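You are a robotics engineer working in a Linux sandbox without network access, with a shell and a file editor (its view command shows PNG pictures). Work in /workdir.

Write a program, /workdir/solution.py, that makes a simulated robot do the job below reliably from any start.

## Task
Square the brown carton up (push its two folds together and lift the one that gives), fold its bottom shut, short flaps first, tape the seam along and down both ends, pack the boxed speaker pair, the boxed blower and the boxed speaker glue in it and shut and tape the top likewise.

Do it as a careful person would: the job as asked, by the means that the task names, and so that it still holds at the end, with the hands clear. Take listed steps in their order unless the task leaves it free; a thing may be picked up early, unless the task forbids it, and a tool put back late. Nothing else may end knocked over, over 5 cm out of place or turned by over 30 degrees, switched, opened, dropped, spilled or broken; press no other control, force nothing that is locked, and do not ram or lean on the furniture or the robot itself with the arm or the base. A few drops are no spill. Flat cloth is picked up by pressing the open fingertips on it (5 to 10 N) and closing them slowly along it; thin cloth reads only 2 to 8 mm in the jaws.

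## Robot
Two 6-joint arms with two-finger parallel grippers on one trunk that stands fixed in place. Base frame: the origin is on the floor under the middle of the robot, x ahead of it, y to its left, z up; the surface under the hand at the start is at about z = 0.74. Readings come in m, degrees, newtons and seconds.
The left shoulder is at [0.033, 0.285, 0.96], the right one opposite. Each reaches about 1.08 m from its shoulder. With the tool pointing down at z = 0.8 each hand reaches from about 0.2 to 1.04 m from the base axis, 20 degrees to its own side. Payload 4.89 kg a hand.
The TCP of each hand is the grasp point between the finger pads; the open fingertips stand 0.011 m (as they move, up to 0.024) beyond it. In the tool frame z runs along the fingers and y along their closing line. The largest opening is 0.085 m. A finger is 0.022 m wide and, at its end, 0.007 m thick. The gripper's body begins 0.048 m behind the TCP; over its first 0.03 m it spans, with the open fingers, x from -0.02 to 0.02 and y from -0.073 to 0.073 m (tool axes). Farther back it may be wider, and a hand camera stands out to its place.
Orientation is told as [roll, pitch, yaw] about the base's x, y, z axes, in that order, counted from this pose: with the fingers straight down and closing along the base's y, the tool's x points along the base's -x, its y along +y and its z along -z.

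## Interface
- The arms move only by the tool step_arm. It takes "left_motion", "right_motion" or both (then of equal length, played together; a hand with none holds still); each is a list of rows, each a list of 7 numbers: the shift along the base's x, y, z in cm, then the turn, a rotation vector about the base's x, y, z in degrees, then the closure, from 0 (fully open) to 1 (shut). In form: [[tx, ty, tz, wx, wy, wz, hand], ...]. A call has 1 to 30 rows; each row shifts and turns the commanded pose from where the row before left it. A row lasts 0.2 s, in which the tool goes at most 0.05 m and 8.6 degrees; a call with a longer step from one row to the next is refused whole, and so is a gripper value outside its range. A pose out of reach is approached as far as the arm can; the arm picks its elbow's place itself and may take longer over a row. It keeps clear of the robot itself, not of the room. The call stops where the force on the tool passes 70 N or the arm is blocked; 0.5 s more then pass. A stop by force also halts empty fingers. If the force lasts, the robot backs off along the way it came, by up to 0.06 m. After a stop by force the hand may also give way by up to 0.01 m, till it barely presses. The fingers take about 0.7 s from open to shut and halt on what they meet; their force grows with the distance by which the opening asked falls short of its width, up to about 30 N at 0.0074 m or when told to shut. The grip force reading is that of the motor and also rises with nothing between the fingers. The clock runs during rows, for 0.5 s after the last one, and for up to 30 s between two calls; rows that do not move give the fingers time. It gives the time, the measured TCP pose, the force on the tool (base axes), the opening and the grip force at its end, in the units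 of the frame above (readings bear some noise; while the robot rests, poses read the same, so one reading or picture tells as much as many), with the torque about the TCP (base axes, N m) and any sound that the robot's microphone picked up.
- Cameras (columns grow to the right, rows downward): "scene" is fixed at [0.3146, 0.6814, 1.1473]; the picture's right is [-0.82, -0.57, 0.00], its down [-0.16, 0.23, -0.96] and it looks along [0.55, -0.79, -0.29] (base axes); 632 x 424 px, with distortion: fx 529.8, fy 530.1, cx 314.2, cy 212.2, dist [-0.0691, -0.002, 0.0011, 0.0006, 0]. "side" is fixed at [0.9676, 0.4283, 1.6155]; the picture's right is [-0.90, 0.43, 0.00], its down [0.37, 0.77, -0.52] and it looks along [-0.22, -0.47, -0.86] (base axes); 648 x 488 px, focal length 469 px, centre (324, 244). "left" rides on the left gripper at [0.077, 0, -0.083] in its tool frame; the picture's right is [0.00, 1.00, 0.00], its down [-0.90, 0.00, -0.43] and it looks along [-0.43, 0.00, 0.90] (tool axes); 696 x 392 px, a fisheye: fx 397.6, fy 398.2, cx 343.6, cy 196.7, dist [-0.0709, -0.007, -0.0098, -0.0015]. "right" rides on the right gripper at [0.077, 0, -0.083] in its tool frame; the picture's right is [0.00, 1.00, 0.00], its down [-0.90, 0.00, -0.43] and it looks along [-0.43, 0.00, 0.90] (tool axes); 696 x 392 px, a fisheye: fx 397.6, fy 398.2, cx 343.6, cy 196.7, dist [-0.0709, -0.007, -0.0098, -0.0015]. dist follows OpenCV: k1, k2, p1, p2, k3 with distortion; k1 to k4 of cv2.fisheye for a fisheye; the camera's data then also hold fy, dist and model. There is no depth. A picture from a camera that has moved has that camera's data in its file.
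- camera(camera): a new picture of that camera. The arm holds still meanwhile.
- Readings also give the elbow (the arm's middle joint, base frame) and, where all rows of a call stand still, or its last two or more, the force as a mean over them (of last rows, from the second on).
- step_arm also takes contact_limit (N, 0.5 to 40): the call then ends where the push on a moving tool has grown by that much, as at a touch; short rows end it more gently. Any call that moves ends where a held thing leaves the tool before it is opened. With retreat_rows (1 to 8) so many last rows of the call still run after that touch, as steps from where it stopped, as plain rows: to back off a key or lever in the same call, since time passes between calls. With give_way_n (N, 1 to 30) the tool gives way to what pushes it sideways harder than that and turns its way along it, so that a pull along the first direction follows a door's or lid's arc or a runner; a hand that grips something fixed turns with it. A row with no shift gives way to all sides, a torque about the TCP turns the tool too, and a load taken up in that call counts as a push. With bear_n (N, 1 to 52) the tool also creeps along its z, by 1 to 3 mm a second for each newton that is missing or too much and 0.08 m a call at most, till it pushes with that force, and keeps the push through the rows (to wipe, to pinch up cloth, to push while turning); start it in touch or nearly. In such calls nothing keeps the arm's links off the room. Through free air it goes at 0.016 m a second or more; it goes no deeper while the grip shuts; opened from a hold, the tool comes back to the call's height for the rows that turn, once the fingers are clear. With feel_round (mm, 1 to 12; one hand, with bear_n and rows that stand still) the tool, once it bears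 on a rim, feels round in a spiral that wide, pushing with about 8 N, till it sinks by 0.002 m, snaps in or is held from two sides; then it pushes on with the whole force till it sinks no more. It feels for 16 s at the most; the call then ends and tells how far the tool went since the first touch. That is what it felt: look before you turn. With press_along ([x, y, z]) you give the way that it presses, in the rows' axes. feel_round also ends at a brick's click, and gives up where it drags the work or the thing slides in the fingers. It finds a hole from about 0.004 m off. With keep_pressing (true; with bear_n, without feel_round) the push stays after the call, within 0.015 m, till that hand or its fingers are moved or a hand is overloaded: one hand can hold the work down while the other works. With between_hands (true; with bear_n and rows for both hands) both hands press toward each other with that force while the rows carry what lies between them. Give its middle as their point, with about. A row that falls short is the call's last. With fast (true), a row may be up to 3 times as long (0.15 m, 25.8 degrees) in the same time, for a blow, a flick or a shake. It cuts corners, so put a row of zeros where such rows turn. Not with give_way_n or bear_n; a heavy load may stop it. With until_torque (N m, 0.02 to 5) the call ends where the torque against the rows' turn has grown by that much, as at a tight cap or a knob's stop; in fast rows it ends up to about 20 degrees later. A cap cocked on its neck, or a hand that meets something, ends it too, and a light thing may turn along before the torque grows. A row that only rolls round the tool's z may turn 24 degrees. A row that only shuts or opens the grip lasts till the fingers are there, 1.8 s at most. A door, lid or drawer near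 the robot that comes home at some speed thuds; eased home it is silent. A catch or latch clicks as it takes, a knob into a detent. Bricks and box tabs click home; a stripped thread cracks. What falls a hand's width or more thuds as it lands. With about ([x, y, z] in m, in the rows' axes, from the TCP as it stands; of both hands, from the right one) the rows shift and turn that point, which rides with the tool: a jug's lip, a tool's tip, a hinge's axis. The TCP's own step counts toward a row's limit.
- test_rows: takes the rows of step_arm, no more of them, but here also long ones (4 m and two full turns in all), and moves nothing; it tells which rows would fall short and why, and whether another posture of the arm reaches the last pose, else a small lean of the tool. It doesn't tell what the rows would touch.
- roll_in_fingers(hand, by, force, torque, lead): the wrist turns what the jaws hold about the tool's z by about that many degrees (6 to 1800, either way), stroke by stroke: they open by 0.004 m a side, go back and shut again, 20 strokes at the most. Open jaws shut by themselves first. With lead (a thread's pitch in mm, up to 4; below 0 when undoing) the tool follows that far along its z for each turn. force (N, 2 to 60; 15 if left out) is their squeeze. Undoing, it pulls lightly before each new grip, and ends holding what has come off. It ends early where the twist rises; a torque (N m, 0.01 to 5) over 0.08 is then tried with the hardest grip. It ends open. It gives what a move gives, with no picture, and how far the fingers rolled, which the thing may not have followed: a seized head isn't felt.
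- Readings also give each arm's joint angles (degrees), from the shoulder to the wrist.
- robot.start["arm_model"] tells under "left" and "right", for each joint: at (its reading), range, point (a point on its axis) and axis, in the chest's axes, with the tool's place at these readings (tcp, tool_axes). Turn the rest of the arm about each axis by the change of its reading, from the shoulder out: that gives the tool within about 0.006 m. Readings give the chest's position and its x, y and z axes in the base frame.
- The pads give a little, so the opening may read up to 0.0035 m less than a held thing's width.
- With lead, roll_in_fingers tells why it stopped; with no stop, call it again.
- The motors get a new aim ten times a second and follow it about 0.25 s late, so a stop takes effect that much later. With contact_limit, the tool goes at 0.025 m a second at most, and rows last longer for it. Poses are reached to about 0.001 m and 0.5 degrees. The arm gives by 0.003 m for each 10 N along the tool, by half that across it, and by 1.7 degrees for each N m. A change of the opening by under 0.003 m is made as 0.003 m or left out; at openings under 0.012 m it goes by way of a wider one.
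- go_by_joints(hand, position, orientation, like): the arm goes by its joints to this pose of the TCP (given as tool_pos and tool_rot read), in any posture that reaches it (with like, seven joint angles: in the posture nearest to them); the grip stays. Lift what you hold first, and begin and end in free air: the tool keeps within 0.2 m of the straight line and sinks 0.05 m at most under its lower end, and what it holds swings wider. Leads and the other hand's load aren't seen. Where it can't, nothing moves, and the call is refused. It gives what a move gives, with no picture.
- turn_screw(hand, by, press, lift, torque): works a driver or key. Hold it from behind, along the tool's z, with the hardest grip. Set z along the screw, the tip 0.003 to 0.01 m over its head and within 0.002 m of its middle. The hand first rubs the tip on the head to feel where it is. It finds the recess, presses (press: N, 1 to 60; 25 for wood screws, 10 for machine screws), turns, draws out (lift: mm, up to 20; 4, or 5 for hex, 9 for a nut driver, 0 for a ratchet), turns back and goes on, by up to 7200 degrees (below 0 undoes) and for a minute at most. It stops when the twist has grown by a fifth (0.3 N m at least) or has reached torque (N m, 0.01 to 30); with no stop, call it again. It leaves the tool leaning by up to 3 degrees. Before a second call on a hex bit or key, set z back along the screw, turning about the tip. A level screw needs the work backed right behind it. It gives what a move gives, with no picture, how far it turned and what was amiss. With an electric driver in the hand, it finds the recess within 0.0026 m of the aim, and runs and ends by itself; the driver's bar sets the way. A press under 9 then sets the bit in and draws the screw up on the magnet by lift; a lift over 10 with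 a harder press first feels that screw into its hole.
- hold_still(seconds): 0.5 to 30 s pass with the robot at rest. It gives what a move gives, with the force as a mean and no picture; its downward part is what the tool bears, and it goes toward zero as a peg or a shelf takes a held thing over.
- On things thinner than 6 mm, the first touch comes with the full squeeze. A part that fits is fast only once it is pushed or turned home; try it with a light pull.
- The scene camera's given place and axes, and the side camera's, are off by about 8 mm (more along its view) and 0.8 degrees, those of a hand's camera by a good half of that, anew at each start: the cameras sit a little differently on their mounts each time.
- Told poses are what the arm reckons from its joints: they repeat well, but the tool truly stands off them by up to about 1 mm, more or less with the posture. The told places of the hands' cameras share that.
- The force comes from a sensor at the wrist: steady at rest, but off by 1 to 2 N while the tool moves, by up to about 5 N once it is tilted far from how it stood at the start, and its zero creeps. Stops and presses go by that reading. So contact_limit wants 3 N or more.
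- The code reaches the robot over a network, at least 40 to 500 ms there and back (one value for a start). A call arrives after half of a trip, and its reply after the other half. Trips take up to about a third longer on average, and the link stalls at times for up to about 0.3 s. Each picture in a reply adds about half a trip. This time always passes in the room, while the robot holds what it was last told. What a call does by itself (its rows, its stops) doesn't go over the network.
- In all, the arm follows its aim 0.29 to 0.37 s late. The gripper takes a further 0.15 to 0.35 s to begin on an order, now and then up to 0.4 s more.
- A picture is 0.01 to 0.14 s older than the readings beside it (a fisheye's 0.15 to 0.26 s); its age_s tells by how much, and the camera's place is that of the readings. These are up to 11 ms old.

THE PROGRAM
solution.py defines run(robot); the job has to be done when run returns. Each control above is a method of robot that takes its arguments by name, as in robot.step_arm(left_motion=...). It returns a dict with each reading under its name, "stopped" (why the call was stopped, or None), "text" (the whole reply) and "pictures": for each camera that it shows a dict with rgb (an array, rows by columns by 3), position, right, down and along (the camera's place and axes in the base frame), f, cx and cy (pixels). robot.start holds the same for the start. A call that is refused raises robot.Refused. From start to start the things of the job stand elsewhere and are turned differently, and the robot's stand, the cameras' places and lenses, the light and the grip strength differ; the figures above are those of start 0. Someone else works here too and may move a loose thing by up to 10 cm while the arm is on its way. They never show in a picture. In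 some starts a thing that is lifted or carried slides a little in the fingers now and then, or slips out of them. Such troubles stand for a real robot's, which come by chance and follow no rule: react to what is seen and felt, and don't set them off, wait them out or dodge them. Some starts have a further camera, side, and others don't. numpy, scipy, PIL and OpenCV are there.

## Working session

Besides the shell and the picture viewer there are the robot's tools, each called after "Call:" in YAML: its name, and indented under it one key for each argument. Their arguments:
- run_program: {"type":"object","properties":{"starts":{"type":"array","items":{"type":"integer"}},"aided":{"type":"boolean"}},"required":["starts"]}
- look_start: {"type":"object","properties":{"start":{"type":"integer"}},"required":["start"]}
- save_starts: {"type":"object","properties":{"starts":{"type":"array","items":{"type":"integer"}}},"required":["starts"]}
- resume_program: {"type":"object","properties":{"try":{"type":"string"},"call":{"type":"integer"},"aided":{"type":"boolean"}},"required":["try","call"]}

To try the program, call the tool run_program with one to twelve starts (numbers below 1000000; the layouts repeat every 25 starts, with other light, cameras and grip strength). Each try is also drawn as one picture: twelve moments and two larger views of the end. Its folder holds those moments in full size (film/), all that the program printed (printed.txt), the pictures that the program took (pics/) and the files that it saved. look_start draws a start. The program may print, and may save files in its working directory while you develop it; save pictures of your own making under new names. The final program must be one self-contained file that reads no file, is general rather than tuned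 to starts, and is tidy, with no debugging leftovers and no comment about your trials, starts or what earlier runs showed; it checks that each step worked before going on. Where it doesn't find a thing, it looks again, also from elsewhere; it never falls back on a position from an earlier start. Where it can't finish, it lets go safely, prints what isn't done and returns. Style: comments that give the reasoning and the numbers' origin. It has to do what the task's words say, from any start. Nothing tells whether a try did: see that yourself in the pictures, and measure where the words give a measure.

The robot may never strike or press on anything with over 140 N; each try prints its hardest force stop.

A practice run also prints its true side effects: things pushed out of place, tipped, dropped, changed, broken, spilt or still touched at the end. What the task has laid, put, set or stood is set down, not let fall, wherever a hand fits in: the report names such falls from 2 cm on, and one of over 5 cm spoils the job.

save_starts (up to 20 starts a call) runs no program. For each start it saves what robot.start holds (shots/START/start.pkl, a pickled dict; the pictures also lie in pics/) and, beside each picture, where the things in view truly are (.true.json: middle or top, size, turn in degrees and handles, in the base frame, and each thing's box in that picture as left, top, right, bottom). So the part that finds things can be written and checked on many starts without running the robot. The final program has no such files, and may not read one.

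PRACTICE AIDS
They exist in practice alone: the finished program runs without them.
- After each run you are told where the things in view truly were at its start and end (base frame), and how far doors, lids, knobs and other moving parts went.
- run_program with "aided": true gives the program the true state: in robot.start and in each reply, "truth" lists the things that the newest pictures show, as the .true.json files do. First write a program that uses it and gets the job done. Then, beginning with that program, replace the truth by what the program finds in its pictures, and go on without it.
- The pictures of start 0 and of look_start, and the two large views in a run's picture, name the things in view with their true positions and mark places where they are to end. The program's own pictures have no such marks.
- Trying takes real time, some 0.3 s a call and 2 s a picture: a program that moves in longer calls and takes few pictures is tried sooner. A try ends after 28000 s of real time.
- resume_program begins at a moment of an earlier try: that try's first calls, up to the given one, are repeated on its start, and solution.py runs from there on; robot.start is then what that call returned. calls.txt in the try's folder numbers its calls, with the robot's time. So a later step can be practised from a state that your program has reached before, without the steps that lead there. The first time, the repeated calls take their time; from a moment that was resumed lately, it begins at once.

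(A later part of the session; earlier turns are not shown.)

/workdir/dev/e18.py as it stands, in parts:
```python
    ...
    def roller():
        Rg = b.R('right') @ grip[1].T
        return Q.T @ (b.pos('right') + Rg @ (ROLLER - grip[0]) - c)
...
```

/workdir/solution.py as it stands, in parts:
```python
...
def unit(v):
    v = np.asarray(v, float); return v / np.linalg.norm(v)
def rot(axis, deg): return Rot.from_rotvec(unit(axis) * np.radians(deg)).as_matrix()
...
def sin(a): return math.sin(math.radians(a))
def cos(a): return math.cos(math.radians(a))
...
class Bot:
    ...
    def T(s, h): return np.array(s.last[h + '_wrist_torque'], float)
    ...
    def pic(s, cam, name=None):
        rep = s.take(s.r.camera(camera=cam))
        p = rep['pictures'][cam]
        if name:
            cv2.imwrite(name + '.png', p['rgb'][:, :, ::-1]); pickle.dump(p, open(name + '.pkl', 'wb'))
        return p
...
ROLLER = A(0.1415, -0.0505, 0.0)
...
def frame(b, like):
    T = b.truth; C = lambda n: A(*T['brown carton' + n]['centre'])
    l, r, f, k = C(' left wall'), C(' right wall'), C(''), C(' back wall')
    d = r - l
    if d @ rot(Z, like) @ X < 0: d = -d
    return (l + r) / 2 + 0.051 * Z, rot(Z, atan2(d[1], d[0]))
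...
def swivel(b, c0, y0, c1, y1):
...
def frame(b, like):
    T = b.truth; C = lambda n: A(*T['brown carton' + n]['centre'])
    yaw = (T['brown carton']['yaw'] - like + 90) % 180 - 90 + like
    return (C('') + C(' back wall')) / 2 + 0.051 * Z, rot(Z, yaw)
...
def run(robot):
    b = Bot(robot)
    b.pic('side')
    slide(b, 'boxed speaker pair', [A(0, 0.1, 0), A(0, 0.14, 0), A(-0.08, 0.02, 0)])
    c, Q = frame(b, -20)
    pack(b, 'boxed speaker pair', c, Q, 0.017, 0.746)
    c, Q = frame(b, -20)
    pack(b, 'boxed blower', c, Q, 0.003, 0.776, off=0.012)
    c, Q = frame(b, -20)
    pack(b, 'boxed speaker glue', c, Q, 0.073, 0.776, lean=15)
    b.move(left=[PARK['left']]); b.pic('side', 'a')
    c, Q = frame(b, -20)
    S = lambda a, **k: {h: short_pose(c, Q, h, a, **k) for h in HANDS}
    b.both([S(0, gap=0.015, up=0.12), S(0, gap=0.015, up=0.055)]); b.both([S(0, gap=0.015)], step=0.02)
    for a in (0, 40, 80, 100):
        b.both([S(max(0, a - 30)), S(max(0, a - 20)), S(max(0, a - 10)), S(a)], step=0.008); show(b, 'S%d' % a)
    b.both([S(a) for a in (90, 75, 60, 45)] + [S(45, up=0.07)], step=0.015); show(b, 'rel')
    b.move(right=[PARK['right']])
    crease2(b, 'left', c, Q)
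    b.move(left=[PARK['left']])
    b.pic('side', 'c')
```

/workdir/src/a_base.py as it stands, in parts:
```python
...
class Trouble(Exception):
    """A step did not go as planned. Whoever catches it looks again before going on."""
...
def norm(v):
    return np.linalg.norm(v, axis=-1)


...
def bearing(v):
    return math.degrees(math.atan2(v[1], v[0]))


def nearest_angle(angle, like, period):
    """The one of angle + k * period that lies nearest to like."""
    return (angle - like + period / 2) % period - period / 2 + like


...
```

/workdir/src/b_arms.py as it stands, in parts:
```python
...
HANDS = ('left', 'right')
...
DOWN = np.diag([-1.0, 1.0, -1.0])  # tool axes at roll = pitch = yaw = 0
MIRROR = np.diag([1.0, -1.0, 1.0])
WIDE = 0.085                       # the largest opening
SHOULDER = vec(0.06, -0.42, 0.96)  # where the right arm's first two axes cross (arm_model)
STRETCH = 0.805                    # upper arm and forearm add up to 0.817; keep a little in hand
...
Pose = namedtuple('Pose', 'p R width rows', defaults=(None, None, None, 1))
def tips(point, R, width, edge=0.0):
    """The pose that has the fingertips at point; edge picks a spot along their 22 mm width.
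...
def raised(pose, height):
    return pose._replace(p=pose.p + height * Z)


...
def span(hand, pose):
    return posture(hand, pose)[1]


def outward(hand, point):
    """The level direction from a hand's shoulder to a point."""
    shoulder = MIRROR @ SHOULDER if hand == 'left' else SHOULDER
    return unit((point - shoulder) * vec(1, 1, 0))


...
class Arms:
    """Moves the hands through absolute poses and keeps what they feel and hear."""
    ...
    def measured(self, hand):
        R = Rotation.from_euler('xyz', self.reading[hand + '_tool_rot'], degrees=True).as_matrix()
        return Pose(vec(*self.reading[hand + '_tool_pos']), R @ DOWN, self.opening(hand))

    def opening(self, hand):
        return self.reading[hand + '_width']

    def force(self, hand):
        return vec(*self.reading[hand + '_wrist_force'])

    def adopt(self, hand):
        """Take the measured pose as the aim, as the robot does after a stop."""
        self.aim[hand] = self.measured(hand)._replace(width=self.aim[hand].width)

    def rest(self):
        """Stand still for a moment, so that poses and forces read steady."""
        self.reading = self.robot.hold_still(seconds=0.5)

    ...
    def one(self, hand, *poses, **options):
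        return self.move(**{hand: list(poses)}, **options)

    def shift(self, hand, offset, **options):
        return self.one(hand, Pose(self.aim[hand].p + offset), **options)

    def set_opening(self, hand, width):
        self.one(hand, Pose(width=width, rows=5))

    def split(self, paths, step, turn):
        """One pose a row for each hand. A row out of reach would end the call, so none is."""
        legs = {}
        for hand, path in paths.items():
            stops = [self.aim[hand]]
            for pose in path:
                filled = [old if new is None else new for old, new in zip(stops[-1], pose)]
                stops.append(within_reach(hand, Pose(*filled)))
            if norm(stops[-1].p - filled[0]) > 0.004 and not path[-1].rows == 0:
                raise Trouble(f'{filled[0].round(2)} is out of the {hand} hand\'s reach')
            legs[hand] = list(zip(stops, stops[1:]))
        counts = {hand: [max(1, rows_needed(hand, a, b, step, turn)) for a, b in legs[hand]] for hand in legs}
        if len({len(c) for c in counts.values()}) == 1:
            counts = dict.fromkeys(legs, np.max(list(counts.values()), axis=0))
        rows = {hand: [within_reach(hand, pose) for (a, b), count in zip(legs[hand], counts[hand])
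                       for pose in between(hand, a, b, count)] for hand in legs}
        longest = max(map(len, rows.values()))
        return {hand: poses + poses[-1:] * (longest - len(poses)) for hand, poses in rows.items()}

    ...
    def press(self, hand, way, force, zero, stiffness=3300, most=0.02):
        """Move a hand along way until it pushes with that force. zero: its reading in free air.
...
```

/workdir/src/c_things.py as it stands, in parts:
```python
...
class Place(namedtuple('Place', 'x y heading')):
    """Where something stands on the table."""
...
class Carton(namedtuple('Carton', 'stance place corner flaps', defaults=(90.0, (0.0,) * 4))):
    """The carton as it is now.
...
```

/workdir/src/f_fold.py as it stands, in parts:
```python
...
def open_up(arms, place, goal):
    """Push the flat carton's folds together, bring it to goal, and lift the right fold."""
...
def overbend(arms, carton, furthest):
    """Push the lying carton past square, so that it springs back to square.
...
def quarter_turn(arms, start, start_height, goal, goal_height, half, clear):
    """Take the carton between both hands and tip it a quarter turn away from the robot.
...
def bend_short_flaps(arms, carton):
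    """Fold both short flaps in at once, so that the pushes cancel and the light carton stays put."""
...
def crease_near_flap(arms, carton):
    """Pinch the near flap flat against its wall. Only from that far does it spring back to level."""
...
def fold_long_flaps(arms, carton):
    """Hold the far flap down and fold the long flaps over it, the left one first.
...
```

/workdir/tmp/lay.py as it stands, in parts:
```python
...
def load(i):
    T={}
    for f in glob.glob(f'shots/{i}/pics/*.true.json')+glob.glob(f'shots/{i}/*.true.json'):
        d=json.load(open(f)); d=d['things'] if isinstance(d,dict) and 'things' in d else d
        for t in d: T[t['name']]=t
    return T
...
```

```bash
cd /workdir/src; python - <<'E'
s=open('b_arms.py').read()
s=s.replace("""            if norm(stops[-1].p - filled[0]) > 0.004 and not path[-1].rows == 0:
                raise Trouble(f'{filled[0].round(2)} is out of the {hand} hand\\'s reach')
""","""                # Quick moves go through free air and may be cut short; slow ones may not.
                if step < 0.015 and norm(stops[-1].p - filled[0]) > 0.004:
                    raise Trouble(f'{filled[0].round(2)} is too far for the {hand} hand')
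""")
open('b_arms.py','w').write(s)
E
cat > g_tools.py <<'E'
# ---------------------------------------------------------------------------------------------
# Handling the boxes
# ---------------------------------------------------------------------------------------------

def slide(arms, top, offsets, force=7):
    """Press a left fingertip on top of a thing and draw it over the table.

    The tip holds better (friction about 0.5) than the table (0.3), and the hand can lean far
    out, so this also fetches what cannot be gripped from above.
    """
    heading = bearing(outward('left', top))
    for lean in range(15, 61, 5):
        # Leaning far, the camera goes on the upper side to stay clear of the table.
        spin = 0 if lean <= 30 else 160
        R = rot(Z, heading) @ rot(Y, -lean) @ DOWN @ rot(Z, spin)
        pose = tips(top, R, 0.0, 0.011 * cos(spin))
        if span('left', raised(pose, 0.03)) < STRETCH - 0.005:
            break
    arms.move(left=[raised(pose, 0.15), raised(pose, 0.025)])
    if not arms.move(left=raised(pose, -0.007), step=0.004, contact_limit=4):
        arms.move(left=raised(pose, 0.12))
        raise Trouble('the thing to slide is not under the finger')
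    for offset in offsets:
        arms.shift('left', offset, step=0.012, bear_n=force, press_along=[0, 0, -1])
    arms.shift('left', 0.02 * Z, step=0.01)
    arms.shift('left', 0.12 * Z)


# How each box is packed: the place of its middle along the carton, what it lies on (height over
# the table), how far from its middle it is gripped, and how far the hand leans back. The open
# hand only fits on the carton's centre line, so the small boxes go on the long one; all keep to
# the far part, where the near flap does not sweep when it is creased. Offsets and leans keep the
# camera off the near flap and the hand's back off the far one.
Berth = namedtuple('Berth', 'x floor offset lean')
BERTHS = {'speaker pair': Berth(0.019, 0.007, 0.0, 0),
          'blower': Berth(0.004, 0.037, 0.012, 0),
          'speaker glue': Berth(0.074, 0.037, 0.0, 15)}


def box_grip(name, place, floor=0.0, width=None):
    """The left hand's pose on a box at place, with its tips 9 mm over the box's underside."""
    berth, size = BERTHS[name], BOXES[name]
    pose = tips(place.at(berth.offset, 0, floor + 0.009 + 0.011 * sin(berth.lean)),
                place.Q @ rot(Y, -berth.lean) @ DOWN, size[1])
    return pose._replace(width=width)


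def pick_box(arms, name, place):
    width = BOXES[name][1]
    grip = box_grip(name, place, width=width + 0.018)
    arms.move(left=[raised(grip, 0.15), raised(grip, 0.04)])
    touched = arms.move(left=grip, step=0.005, contact_limit=5)
    if not touched:
        arms.set_opening('left', 0.0)
    if touched or abs(arms.opening('left') - width + 0.001) > 0.004:
        arms.set_opening('left', grip.width)
        arms.move(left=raised(grip, 0.15))
        raise Trouble(f'the {name} is not between the fingers')
    arms.holding.add('left')
    arms.shift('left', 0.05 * Z, step=0.02)


def stow_box(arms, name, carton):
    """Carry the held box over the raised flaps and set it down in its berth."""
    berth = BERTHS[name]
    grip = box_grip(name, Place(*carton.at(berth.x, 0, 0)[:2], carton.place.heading), berth.floor)
    over = raised(grip, carton.rim + FLAP + 0.018 - berth.floor)
    here = arms.aim['left']
    arms.move(left=[Pose(vec(*here.p[:2], over.p[2])), over])
    arms.move(left=raised(grip, -0.012), step=0.005, contact_limit=4)
    short = arms.aim['left'].p[2] - grip.p[2]
    if short > 0.012:
        arms.move(left=over, step=0.02)
        raise Trouble(f'the {name} met something {short:.3f} m over its berth')
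    arms.holding.discard('left')
    arms.set_opening('left', BOXES[name][1] + 0.01)
    arms.shift('left', 0.03 * Z, step=0.01)
    arms.move(left=raised(over, 0.01), step=0.025)


# ---------------------------------------------------------------------------------------------
# Handling the tape gun. A grip is the right hand's pose in the gun's frame.
# ---------------------------------------------------------------------------------------------

def hand_on_gun(grip, roller, axes):
    """The hand's pose that has the gun's roller at a point and the gun's frame along axes."""
    return Pose(roller + axes @ (grip.p - ROLLER), axes @ grip.R)


def gun_axes(Q, tilt):
    """The gun nose down with its roller across the seam; tilt swings the nose away from the robot."""
    return Q @ rot(Y, -tilt) @ np.column_stack([-Z, X, -Y])


def take_gun(arms, place):
    """Lift the gun by the front of its handle. Gives the grip that it should settle in.

    Its weight turns it nose down between the pads until the handle's end rests against the palm.
    """
    for lean in range(0, 36, 5):
        grip = Pose(place.at(-0.043 - 0.0003 * lean, HANDLE[1], GUN_HEIGHT + 0.00005 * lean),
                    place.Q @ rot(Y, -lean) @ DOWN, 0.048)
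        if span('right', raised(grip, 0.05)) < STRETCH - 0.005:
            break
    back = -grip.R[:, 2]
    arms.move(right=[grip._replace(p=grip.p + 0.15 * back - 0.01 * place.Q @ X), grip._replace(p=grip.p + 0.05 * back)])
    touched = arms.move(right=grip, step=0.005, contact_limit=6)
    if not touched:
        arms.set_opening('right', 0.0)
    if touched or not 0.017 < arms.opening('right') < 0.027:
        arms.set_opening('right', grip.width)
        arms.shift('right', 0.15 * back)
        raise Trouble("the gun's handle is not between the fingers")
    arms.holding.add('right')
    arms.shift('right', 0.03 * Z, step=0.005)
    arms.shift('right', 0.17 * Z, step=0.02)
    return Pose(vec(-0.0555, HANDLE[1], -0.006), rot(Y, -35) @ DOWN)


def return_gun(arms, grip, place):
    level = hand_on_gun(grip, place.at(*(ROLLER + GUN_HEIGHT * Z)), place.Q)
    arms.move(right=[raised(level, 0.17), raised(level, 0.03)], step=0.03)
    arms.move(right=raised(level, -0.008), step=0.004, contact_limit=6)
    arms.holding.discard('right')
    arms.set_opening('right', 0.048)
    arms.shift('right', -0.08 * level.R[:, 2], step=0.02)
    arms.shift('right', 0.1 * Z)


def tape_seam(arms, carton, grip):
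    """Roll tape up the far end, along the seam and down the near end, and cut it there.

    The left hand holds the flaps shut and the carton still: first across the seam at the near
    end, then, once the tape holds the flaps, beside the roller's way. Tape only sticks under
    about 4 N, and the gun turns in the fingers from about 11 N on, so the roller bears with 7.
    """
    Q, bearing_force, tail = carton.Q, 7.0, -0.062

    def across_seam(z):
        return tips(carton.at(-0.055, 0, z), Q @ rot(Y, -25) @ DOWN, 0.08, 0.011)

    def beside_seam(y, z):
        return tips(carton.at(0, y, z), Q @ rot(X, -45) @ rot(Z, 90) @ DOWN, 0.08, -0.011)

    def hold_down(*poses):
        arms.move(left=list(poses[:-1]))
        zero = arms.force('left')
        arms.move(left=poses[-1], step=0.008)
        arms.press('left', -Z, 22, zero)

    def gun_at(x, z, tilt, y=0.0):
        return hand_on_gun(grip, carton.at(x, y, z), gun_axes(Q, tilt))

    def roll(x, z, tilt, way=None, stiffness=None):
        """Roll to a point, then bear along way. Gives how much further that took the roller."""
        arms.move(right=gun_at(x, z, tilt), step=0.005, turn=4)
        return 0.0 if way is None else arms.press('right', Q @ way, bearing_force, weight, stiffness)

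    hold_down(across_seam(0.12), across_seam(0.075), across_seam(0.004))
    arms.move(right=[gun_at(0.15, 0.0, -5, -0.16), gun_at(0.15, -0.03, -5), gun_at(0.145, tail, -5)])
    arms.rest()
    weight, arms.heard = arms.force('right'), ''

    x = END + ROLLER_RADIUS - 0.003
    for z in (tail, -0.04, -0.02, -0.003):
        x -= roll(x, z, -5, -X, 800)
    roll(x, 0.006, -5)
    z = 0.011
    for x in (END - 0.006, 0.06, 0.01):
        z -= roll(x, z, -5, -Z, 3000)

    arms.shift('left', 0.015 * Z, step=0.005)
    arms.shift('left', 0.03 * Z)
    hold_down(Pose(arms.aim['left'].p + Q @ vec(0, 0.16, 0.02)), beside_seam(0.12, 0.05),
              beside_seam(0.055, 0.015), beside_seam(0.055, 0.003))

    # Tilted by 62 degrees the roll clears the rim while the roller goes down the near end.
    for x, tilt in ((-0.02, 20), (-0.05, 45), (-0.075, 62), (-END + 0.008, 62)):
        z -= roll(x, z, tilt, -Z, 3000)
    x = -END - BOARD / 2 - ROLLER_RADIUS
    roll(x + 0.006, z - 0.001, 62)
    roll(x - 0.001, z - 0.006, 62)
    roll(x - 0.002, -0.004, 62)
    x += 0.002
    for z in (-0.01, -0.025, -0.042, tail + 0.003):
        x += roll(x, z, 62, X, 1200)

    # Tilting back brings the blade onto the tape.
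    for tilt in (48, 44, 41, 38, 35):
        roll(x - 0.005, z, tilt)
        if 'snap' in arms.heard:
            break
    arms.move(right=gun_at(x - 0.04, z, 45), step=0.01)
    arms.shift('left', 0.015 * Z, step=0.005)
    arms.move(left=beside_seam(0.17, 0.12))
    arms.move(right=[gun_at(-0.15, 0.05, 45, -0.03), gun_at(0.05, 0.05, 10, -0.22)])
    if 'snap' not in arms.heard:
        raise Trouble('the tape was not cut')


E
cat > h_plan.py <<'E'
# ---------------------------------------------------------------------------------------------
# Making room: the boxes go to the left, where they are out of the way and can be picked up
# ---------------------------------------------------------------------------------------------

def outline(heading, size):
    """Points around a rectangle about the origin, 25 mm apart at most."""
    corners = [vec(sx * size[0], sy * size[1], 0) / 2 for sx, sy in ((1, 1), (-1, 1), (-1, -1), (1, -1))]
    points = [np.linspace(a, b, math.ceil(norm(b - a) / 0.025), endpoint=False)
              for a, b in zip(corners, corners[1:] + corners[:1])]
    return (np.vstack(points) @ rot(Z, heading).T)[:, :2]


def distance_to(points, place, size):
    """How far points lie outside a rectangle (below zero: inside)."""
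    over = np.abs((points - place[:2]) @ place.Q[:2, :2]) - np.asarray(size[:2]) / 2
    return norm(np.maximum(over, 0)) + np.minimum(over.max(-1), 0)


def flat_footprint(carton):
    return (Place(*carton.place.at(0, -(LENGTH + WIDTH) / 2, 0)[:2], carton.place.heading),
            (HEIGHT + 2 * FLAP, LENGTH + WIDTH))


def shortfall(wanted, value):
    return np.maximum(0, wanted - value)


def plan_room(boxes, table, obstacles):
    """Where the boxes should lie, as they are turned now; those that lie well stay."""
    grid = np.stack(np.meshgrid(np.arange(0.5, 1.05, 0.01), np.arange(0.1, 0.5, 0.01)), -1).reshape(-1, 2)
    spots, shapes, costs = {}, {}, {}
    for name, place in boxes.items():
        spots[name] = np.vstack([place[:2], grid])
        shapes[name] = spots[name][:, None] + outline(place.heading, BOXES[name])
        way = norm(spots[name] - place[:2])
        # The hands work up to y = 0.15 beside the carton; an upright hand reaches 0.88 m out.
        cost = (10 * shortfall(0.15, shapes[name][..., 1].min(1))
                + 20 * shortfall(0.025, table.margin(shapes[name]).min(1))
                + 8 * shortfall(norm(spots[name] - (MIRROR @ SHOULDER)[:2]), 0.88)
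                + 0.05 * way + 0.08 * (way > 0))
        for obstacle in obstacles:
            cost += 10 * shortfall(0.05, distance_to(shapes[name], *obstacle).min(1))
        costs[name] = cost

    def cost_among(name, others):
        # A finger needs 20 mm between two boxes; ask for more, as sliding is not exact.
        return costs[name] + sum(6 * shortfall(0.035, distance_to(shapes[name], place, BOXES[other]).min(1))
                                 for other, place in others.items() if other != name)

    best, chance = (np.inf, boxes), np.random.default_rng(0)
    for attempt in range(12):
        picks = {name: 0 if attempt == 0 else chance.choice(np.argsort(costs[name])[:150]) for name in boxes}
        for name in list(chance.permutation(list(boxes))) * 3:
            plan = {n: Place(*spots[n][picks[n]], boxes[n].heading) for n in boxes}
            picks[name] = cost_among(name, plan).argmin()
        plan = {n: Place(*spots[n][picks[n]], boxes[n].heading) for n in boxes}
        total = sum(costs[n][picks[n]] + cost_among(n, plan)[picks[n]] for n in boxes)
        best = min(best, (total, plan), key=lambda entry: entry[0])
    return best[1]


def next_slide(boxes, plan, obstacles):
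    """The box that can go to its planned place most freely, and the legs of its way."""
    options = []
    for name, place in boxes.items():
        x, y = vec(*plan[name][:2]) - place[:2]
        if math.hypot(x, y) < 0.001:
            continue
        others = obstacles + [(boxes[other], BOXES[other]) for other in boxes if other != name]
        for bend in ((x / 2, y / 2), (0, y), (x, 0), (x / 2, y), (x, y / 2)):
            way = np.vstack([np.linspace((0, 0), bend, 12), np.linspace(bend, (x, y), 12)])
            swept = place[:2] + way[:, None] + outline(place.heading, BOXES[name])
            rub = sum(shortfall(0.01, distance_to(swept, *other).min(1)).sum() for other in others)
            legs = [vec(*bend, 0), vec(x - bend[0], y - bend[1], 0)]
            options.append((rub + 0.01 * sum(map(norm, legs)), name, legs))
    return min(options, key=lambda option: option[0])[1:] if options else None


E
cat > i_job.py <<'E'
# ---------------------------------------------------------------------------------------------
# The job
# ---------------------------------------------------------------------------------------------

class Job:
    def __init__(self, robot):
        self.arms = Arms(robot)
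        self.eyes = Eyes(self.arms)
        self.table = self.carton = self.gun = self.gun_home = self.bench = self.grip = None
        self.boxes = {}

    def steps(self):
        return [('look the table over', self.survey),
                ('make room', self.make_room),
                ('square the carton up', self.square),
                ('stand it on its head', self.upend),
                ("fold the bottom's short flaps", self.fold_short),
                ("fold the bottom's long flaps", self.fold_long),
                ('tape the bottom', self.tape),
                ('turn the carton over', self.turn_over),
                ('pack the boxes', self.pack),
                ("fold the top's short flaps", self.fold_short),
                ("fold the top's long flaps", self.fold_long),
                ('tape the top', self.tape)]

    def look(self, **expected):
        self.carton = self.eyes.carton(self.carton._replace(**expected))
        return self.carton

    def survey(self):
        self.table, self.carton, self.boxes, self.gun = self.eyes.survey()
        self.gun_home = self.gun
        # Turned by -22 degrees, both ends of the seam are within the gun hand's range.
        self.bench = Place(self.table.edge(-0.06) + 0.1, -0.06, -22)

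    def make_room(self):
        for _ in range(8):
            obstacles = [flat_footprint(self.carton)]
            move = next_slide(self.boxes, plan_room(self.boxes, self.table, obstacles), obstacles)
            if not move:
                return
            name, legs = move
            place = self.boxes[name]
            slide(self.arms, place.at(0, 0, BOXES[name][2]), [leg for leg in legs if norm(leg) > 0.001])
            self.boxes[name] = Place(*(place.at(0, 0, 0) + sum(legs))[:2], place.heading)
            self.boxes = self.eyes.boxes(self.boxes, name)

    def square(self):
        gun = np.vstack([self.gun.at(*ROLL)[:2] + ROLL_RADIUS * vec(cos(a), sin(a)) for a in range(0, 360, 20)]
                        + [self.gun.at(*(HANDLE + vec(x, 0.012, 0)))[:2] for x in (-0.065, 0, 0.065)])
        place = self.look().place
        room = distance_to(gun, *flat_footprint(self.carton)).min()
        if room < 0.05:
            slide(self.arms, place.at(0, -0.03, 0.007), [(0.06 - room) * Y])
            place = self.look().place
        goal = Place(self.bench.x, max(-0.05, gun[:, 1].max() + 0.055 + LENGTH + WIDTH), 0)
        open_up(self.arms, place, goal)
        self.look(place=goal, corner=50)
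        overbend(self.arms, self.carton, 135)
        self.look(corner=90)

    def upend(self):
        lying = self.carton.place
        middle = Place(*lying.at(0, -LENGTH / 2 - WIDTH / 2 * cos(self.carton.corner), 0)[:2], lying.heading)
        goal = self.bench._replace(heading=10)
        quarter_turn(self.arms, middle, FLANK + BOARD / 2, goal, HEIGHT / 2 + FLAP - 0.001, END + BOARD / 2, 0.17)
        self.look(stance='upended', place=goal._replace(heading=goal.heading - 90))
        swivel(self.arms, self.carton, self.bench)
        self.look(place=self.bench)

    def fold_short(self):
        bend_short_flaps(self.arms, self.look())
        crease_near_flap(self.arms, self.look(flaps=(0, 50, 0, 50)))
        self.look(flaps=(0, 50, 0, 95))

    def fold_long(self):
        fold_long_flaps(self.arms, self.carton)
        self.look(flaps=(45, 88, 45, 95))

    def tape(self):
        self.gun = self.eyes.gun(self.gun)
        self.grip = self.eyes.grip(take_gun(self.arms, self.gun))
        tape_seam(self.arms, self.look(), self.grip)
        return_gun(self.arms, self.eyes.grip(self.grip), self.gun_home)
        self.look(flaps=(90, 90, 90, 95))
        self.eyes.tape(self.carton)

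    def turn_over(self):
        half, midway = FLANK + BOARD / 2, self.bench._replace(heading=-10)
        quarter_turn(self.arms, self.carton.place, HEIGHT / 2 + FLAP - 0.001, midway, END + BOARD / 2, half, 0.18)
        quarter_turn(self.arms, midway, END + BOARD / 2, self.bench, (HEIGHT + BOARD) / 2, half, 0.15)
        self.look(stance='upright', place=self.bench, corner=180 - self.carton.corner, flaps=(0, 0, 0, 0))

    def pack(self):
        for name in BOXES:
            self.boxes = self.eyes.boxes(self.boxes, name)
            place = self.boxes[name]
            period = 90 if name == 'speaker glue' else 180
            pick_box(self.arms, name, place._replace(heading=nearest_angle(place.heading, self.bench.heading, period)))
            stow_box(self.arms, name, self.carton)
            del self.boxes[name]
            self.eyes.packed(self.carton, name)
            self.look()


def run(robot):
    job = Job(robot)
    for name, step in job.steps():
        step()
E
cat > d_eyes0.py <<'E'
CAMERA_AT = vec(0.077, 0, -0.083)
CAMERA_AXES = Rotation.from_matrix(np.column_stack([Y, vec(-0.903, 0, -0.43), vec(-0.43, 0, 0.903)])).as_matrix()


def view(eye, target, spin=0):
    """The open hand's pose that has its camera at eye, looking at target, fingers beyond it."""
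    along = unit(target - eye)
    right = unit(np.cross(Z, along))
    R = np.column_stack([right, np.cross(along, right), along]) @ rot(Z, spin) @ CAMERA_AXES.T
    return Pose(eye - R @ CAMERA_AT, R, WIDE)


class Table:
    def __init__(self, x, y): self.x, self.y = x, y
    def edge(self, y): return self.x
    def margin(self, points): return np.minimum(points[..., 0] - self.x, self.y - points[..., 1])


EDGES = {}
class Eyes:
    """dev stand-in: takes the pictures, but answers from the truth"""
    def __init__(self, arms):
        self.arms = arms
    def shoot(self, tag, guess=None, **poses):
        arms = self.arms
        poses = {h: p._replace(width=None) if h in arms.holding else p for h, p in poses.items()}
        arms.move(**poses); arms.rest()
        pics = {}
        for h in poses:
            if h not in arms.holding:
                arms.adopt(h); pics[h] = arms.robot.camera(camera=h)['pictures'][h]
        DEV.record(tag, guess, pics, {h: tuple(arms.measured(h)) for h in HANDS})
    def survey(self):
        def up(x, y, z, yaw, lean=0): return Pose(vec(x, y, z), rot(Z, yaw) @ rot(Y, -lean) @ DOWN, WIDE)
        self.shoot('survey', left=up(0.6, 0.22, 1.1, 0), right=up(0.6, -0.42, 1.1, 0))
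        self.shoot('survey', left=up(0.76, 0.2, 1.05, -50), right=up(0.74, -0.52, 1.05, 60))
        c = DEV.carton('lying', 0).place; t = c.at(0, -0.185, 0)
        self.shoot('calib', left=view(t + vec(-0.1, 0.12, 0.38), t), right=up(0.6, -0.62, 1.05, 0))
        self.shoot('calib', left=view(t + vec(-0.2, 0.05, 0.33), t, 60))
        self.shoot('calib', left=up(0.62, 0.25, 1.05, 0), right=view(t + vec(-0.12, -0.05, 0.38), t))
        self.shoot('calib', right=view(t + vec(-0.05, -0.2, 0.33), t, 70))
        return Table(*DEV.edges()), DEV.carton('lying', 0), DEV.boxes(BOXES), DEV.gun()
    def carton(self, guess):
        if guess.stance == 'lying':
            at = guess.place.at; t = at(0, -0.11 - 0.075 * cos(guess.corner), 0.06 * sin(guess.corner))
            poses = dict(left=view(at(-0.2, 0.1, 0.38), t), right=view(at(-0.2, -0.4, 0.38), t))
        else:
            t = guess.at(0, 0, -0.02); Q = rot(Z, -22)
            poses = dict(left=view(t + Q @ vec(-0.2, 0.22, 0.3), t), right=view(t + Q @ vec(-0.13, -0.27, 0.3), t))
        self.shoot('carton', tuple(guess), **{h: p for h, p in poses.items() if h not in self.arms.holding})
        found = DEV.carton(guess.stance, guess.place.heading)
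        DEV.say('look', found)
        return found
    def boxes(self, boxes, name):
        t = boxes[name].at(0, 0, 0.03)
        self.shoot('boxes', dict(boxes), left=view(t - 0.17 * outward('left', t) + 0.3 * Z, t))
        found = DEV.boxes(boxes); DEV.say(name, boxes[name], found[name])
        return found
    def gun(self, guess):
        self.shoot('gun', guess, right=view(guess.at(-0.15, 0, 0.35), guess.at(0, 0, 0.03)))
        return DEV.gun()
    def grip(self, guess):
        hand = Pose(vec(0.66, -0.4, 1.0), rot(Y, -30) @ DOWN)
        t = hand.p + vec(0.08, 0, 0)
        self.shoot('grip', guess, left=view(t + vec(-0.04, 0.36, 0.12), t), right=hand)
        self.arms.move(left=Pose(vec(0.66, 0.15, 1.15), rot(Z, -60) @ DOWN))
        return DEV.grip(self.arms)
    def packed(self, carton, name):
        self.shoot('packed', (tuple(carton), name), left=view(carton.at(-0.06, 0, 0.24), carton.at(0.04, 0, -0.07)))
        t = DEV.T['boxed ' + name]; DEV.say(name, carton.Q.T @ (vec(*t['centre']) - carton.at(0, 0, 0)), t['yaw'], t['tilt'])
    def tape(self, carton):
        t = carton.at(END, 0, -0.02)
        self.shoot('tape', tuple(carton), right=view(carton.at(0.25, -0.22, 0.12), t))
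        self.arms.move(right=Pose(carton.at(0, -0.28, 0.2), DOWN))


E
cat > z_dev.py <<'E'
import pickle, io, base64, sys, traceback
class Dev:
    """wraps the robot: counts calls, keeps the truth, saves pictures and states"""
    def __init__(s, robot, calls=0):
        s.r = robot; s.start = robot.start; s.calls = calls; s.T = {}; s.n = 0; s.take(robot.start); s.clock = 0
    def take(s, rep):
        for t in rep.get('truth') or []: s.T[t['name']] = t
        s.clock = rep.get('clock', getattr(s, 'clock', 0))
        return rep
    def __getattr__(s, name):
        def call(**kw):
            s.calls += 1; rep = s.take(getattr(s.r, name)(**kw))
            if name == 'step_arm':
                f = sys._getframe(1); names = []
                while f and len(names) < 2:
                    if f.f_code.co_name not in ('play', 'move', 'both', 'one', 'shift', 'set_opening'): names.append('%s:%d' % (f.f_code.co_name, f.f_lineno))
                    f = f.f_back
                hs = [h for h in HANDS if h + '_motion' in kw]
                with open('trace.txt', 'a') as o:
                    o.write('%d %s %s %s %s %s\n' % (s.calls, '<'.join(names), ' '.join('%s p%s F%s w%.3f' % (h[0].upper(), np.round(rep[h + '_tool_pos'], 3).tolist(), np.round(rep[h + '_wrist_force']).astype(int).tolist(), rep[h + '_width']) for h in hs).replace(', ', ','), s.brief(), (rep['stopped'] or '')[:60], ' '.join(re.findall(r'heard: .*', rep['text']))))
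            return rep
        return call
    def now(s, n): return s.T.get('brown carton ' + n, {}).get('now', -1)
    def brief(s):
        c = s.T.get('brown carton')
        if not c: return ''
        return 'C%s y%.0f t%.0f a%.0f b%s t%s' % (str(c['centre']).replace(' ', ''), c['yaw'], c['tilt'], 180 - s.now('back wall'), *['/'.join('%.0f' % s.now(w + ' ' + e + ' flap') for w in ws) for e, ws in (('bottom', ('front', 'right', 'back', 'left')), ('top', ('front', 'left', 'back', 'right')))])
    def say(s, *a):
        def f(x):
            if isinstance(x, float): return '%.3f' % x if abs(x) < 1.5 else '%.1f' % x
            if isinstance(x, (tuple, list, np.ndarray)): return '(' + ' '.join(f(v) for v in x) + ')'
            return str(x)
        print('[%d]' % s.calls, *[f(x) for x in a])
    def record(s, tag, guess, pics, poses):
        def plain(x): return tuple(plain(v) for v in x) if isinstance(x, tuple) else {k: plain(v) for k, v in x.items()} if isinstance(x, dict) else x
        pickle.dump(dict(tag=tag, guess=plain(guess), pics=pics, poses=poses, truth=s.T), open('rec_%04d_%s.pkl' % (s.calls, tag), 'wb'))
    def carton(s, stance, like):
        c = s.T['brown carton']; f = vec(*c['centre']); a = 180 - s.now('back wall')
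        if stance == 'lying':
            h = c['yaw'] + 90
            return Carton(stance, Place(*(f + rot(Z, h) @ Y * 0.11)[:2], h), a)
        m = (f + vec(*s.T['brown carton back wall']['centre'])) / 2
        e, ws = ('bottom', ('front', 'right', 'back', 'left')) if stance == 'upended' else ('top', ('front', 'left', 'back', 'right'))
        return Carton(stance, Place(m[0], m[1], nearest_angle(c['yaw'], like, 180)), a if stance == 'upended' else 180 - a, tuple(s.now(w + ' ' + e + ' flap') for w in ws))
    def place(s, n): return Place(*s.T[n]['centre'][:2], s.T[n]['yaw'])
    def boxes(s, names): return {n: s.place('boxed ' + n) for n in names}
    def gun(s): return s.place('red tape gun')
    def grip(s, arms):
        g = s.T['red tape gun']; p, R, *_ = arms.measured('right'); v = R[:, 1]
        d = vec(*g['centre']) - vec(*g['handles'][0]); u = unit(d - v * (d @ v))
        G = np.column_stack([u, v, np.cross(u, v)]); pl = G.T @ (p - vec(*g['centre'])); Rl = G.T @ R
        s.say('grip', pl, bearing((-Rl[2, 2], Rl[0, 2]))); pl[1] = HANDLE[1]
        return Pose(pl, Rl)
    def edges(s):
        c = s.start['left_tool_pos']; c = s.T['brown carton']['centre']
        return min(EDGE_TABLE, key=lambda e: norm(vec(*e[0]) - c[:2]))[1]
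class P(pickle.Pickler):
    def persistent_id(s, o):
        if isinstance(o, Dev): return 'DEV'
        if isinstance(o, type) and globals().get(o.__name__) is o and o.__module__ == __name__: return o.__name__
class U(pickle.Unpickler):
    def persistent_load(s, n): return globals()[n]
def run(robot):
    global DEV
    DEV = Dev(robot, FROM_CALL)
    if STATE: job, T = U(io.BytesIO(base64.b64decode(STATE))).load(); DEV.T = {**T, **DEV.T}
    else: job = Job(DEV)
    for i, (name, step) in enumerate(job.steps()):
        if i < FIRST: continue
        with open('state_%02d_%d.pkl' % (i, DEV.calls), 'wb') as o: P(o).dump((job, DEV.T))
        if i >= LAST: break
        DEV.say('STEP %d' % i, name, 't=%.0f' % DEV.clock)
        try: step()
        except Trouble as e:
            DEV.say('TROUBLE', e, [(f.name, f.lineno) for f in traceback.extract_tb(e.__traceback__)][1:]); return
E
cat > build.py <<'E'
"""build.py [try step] [-last N]: writes ../solution.py (dev build)"""
import sys,glob,base64,re,os,json
a=sys.argv[1:]; last=99
if '-last' in a: i=a.index('-last'); last=int(a[i+1]); del a[i:i+2]
os.chdir(os.path.dirname(os.path.abspath(__file__)))
src=''.join(open(f).read() for f in sorted(glob.glob('[a-y]_*.py')))
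state,first,call='',0,0
if a:
    d=glob.glob('../runs/%03d_*'%int(a[0]))[0]; first=int(a[1]); f=glob.glob(d+'/state_%02d_*.pkl'%first)[0]
    call=int(re.search(r'_(\d+)\.pkl',f).group(1)); state=base64.b64encode(open(f,'rb').read()).decode()
    print('resume',os.path.basename(d),call)
src+='\n\n'+open('z_dev.py').read()+f'FIRST, LAST, FROM_CALL = {first}, {last}, {call}\nSTATE = {state!r}\nEDGE_TABLE = {json.load(open("edges.json"))}\n'
open('../solution.py','w').write(src); compile(src,'s','exec')
E
cd /workdir; cat > tmp/edges.py <<'E'
import sys,json; sys.path.insert(0,'tmp'); from lay import load
ex=[.635,.685,.64,.62,.635,.60,.595,.635,.63,.59,.635,.58,.625,.585,.59,.625,.63,.585,.615,.64,.58,.65,.645,.57,.58]
ey=[.43,.38,.39,.33,.39,.38,.48,.47,.38,.42,.33,.42,.44,.43,.47,.39,.45,.45,.39,.36,.32,.35,.43,.38,.39]
json.dump([[load(i)['brown carton']['centre'][:2],[ex[i],ey[i]]] for i in range(25)],open('src/edges.json','w'))
E
python tmp/edges.py; python src/build.py
```

```text
(no output)
```

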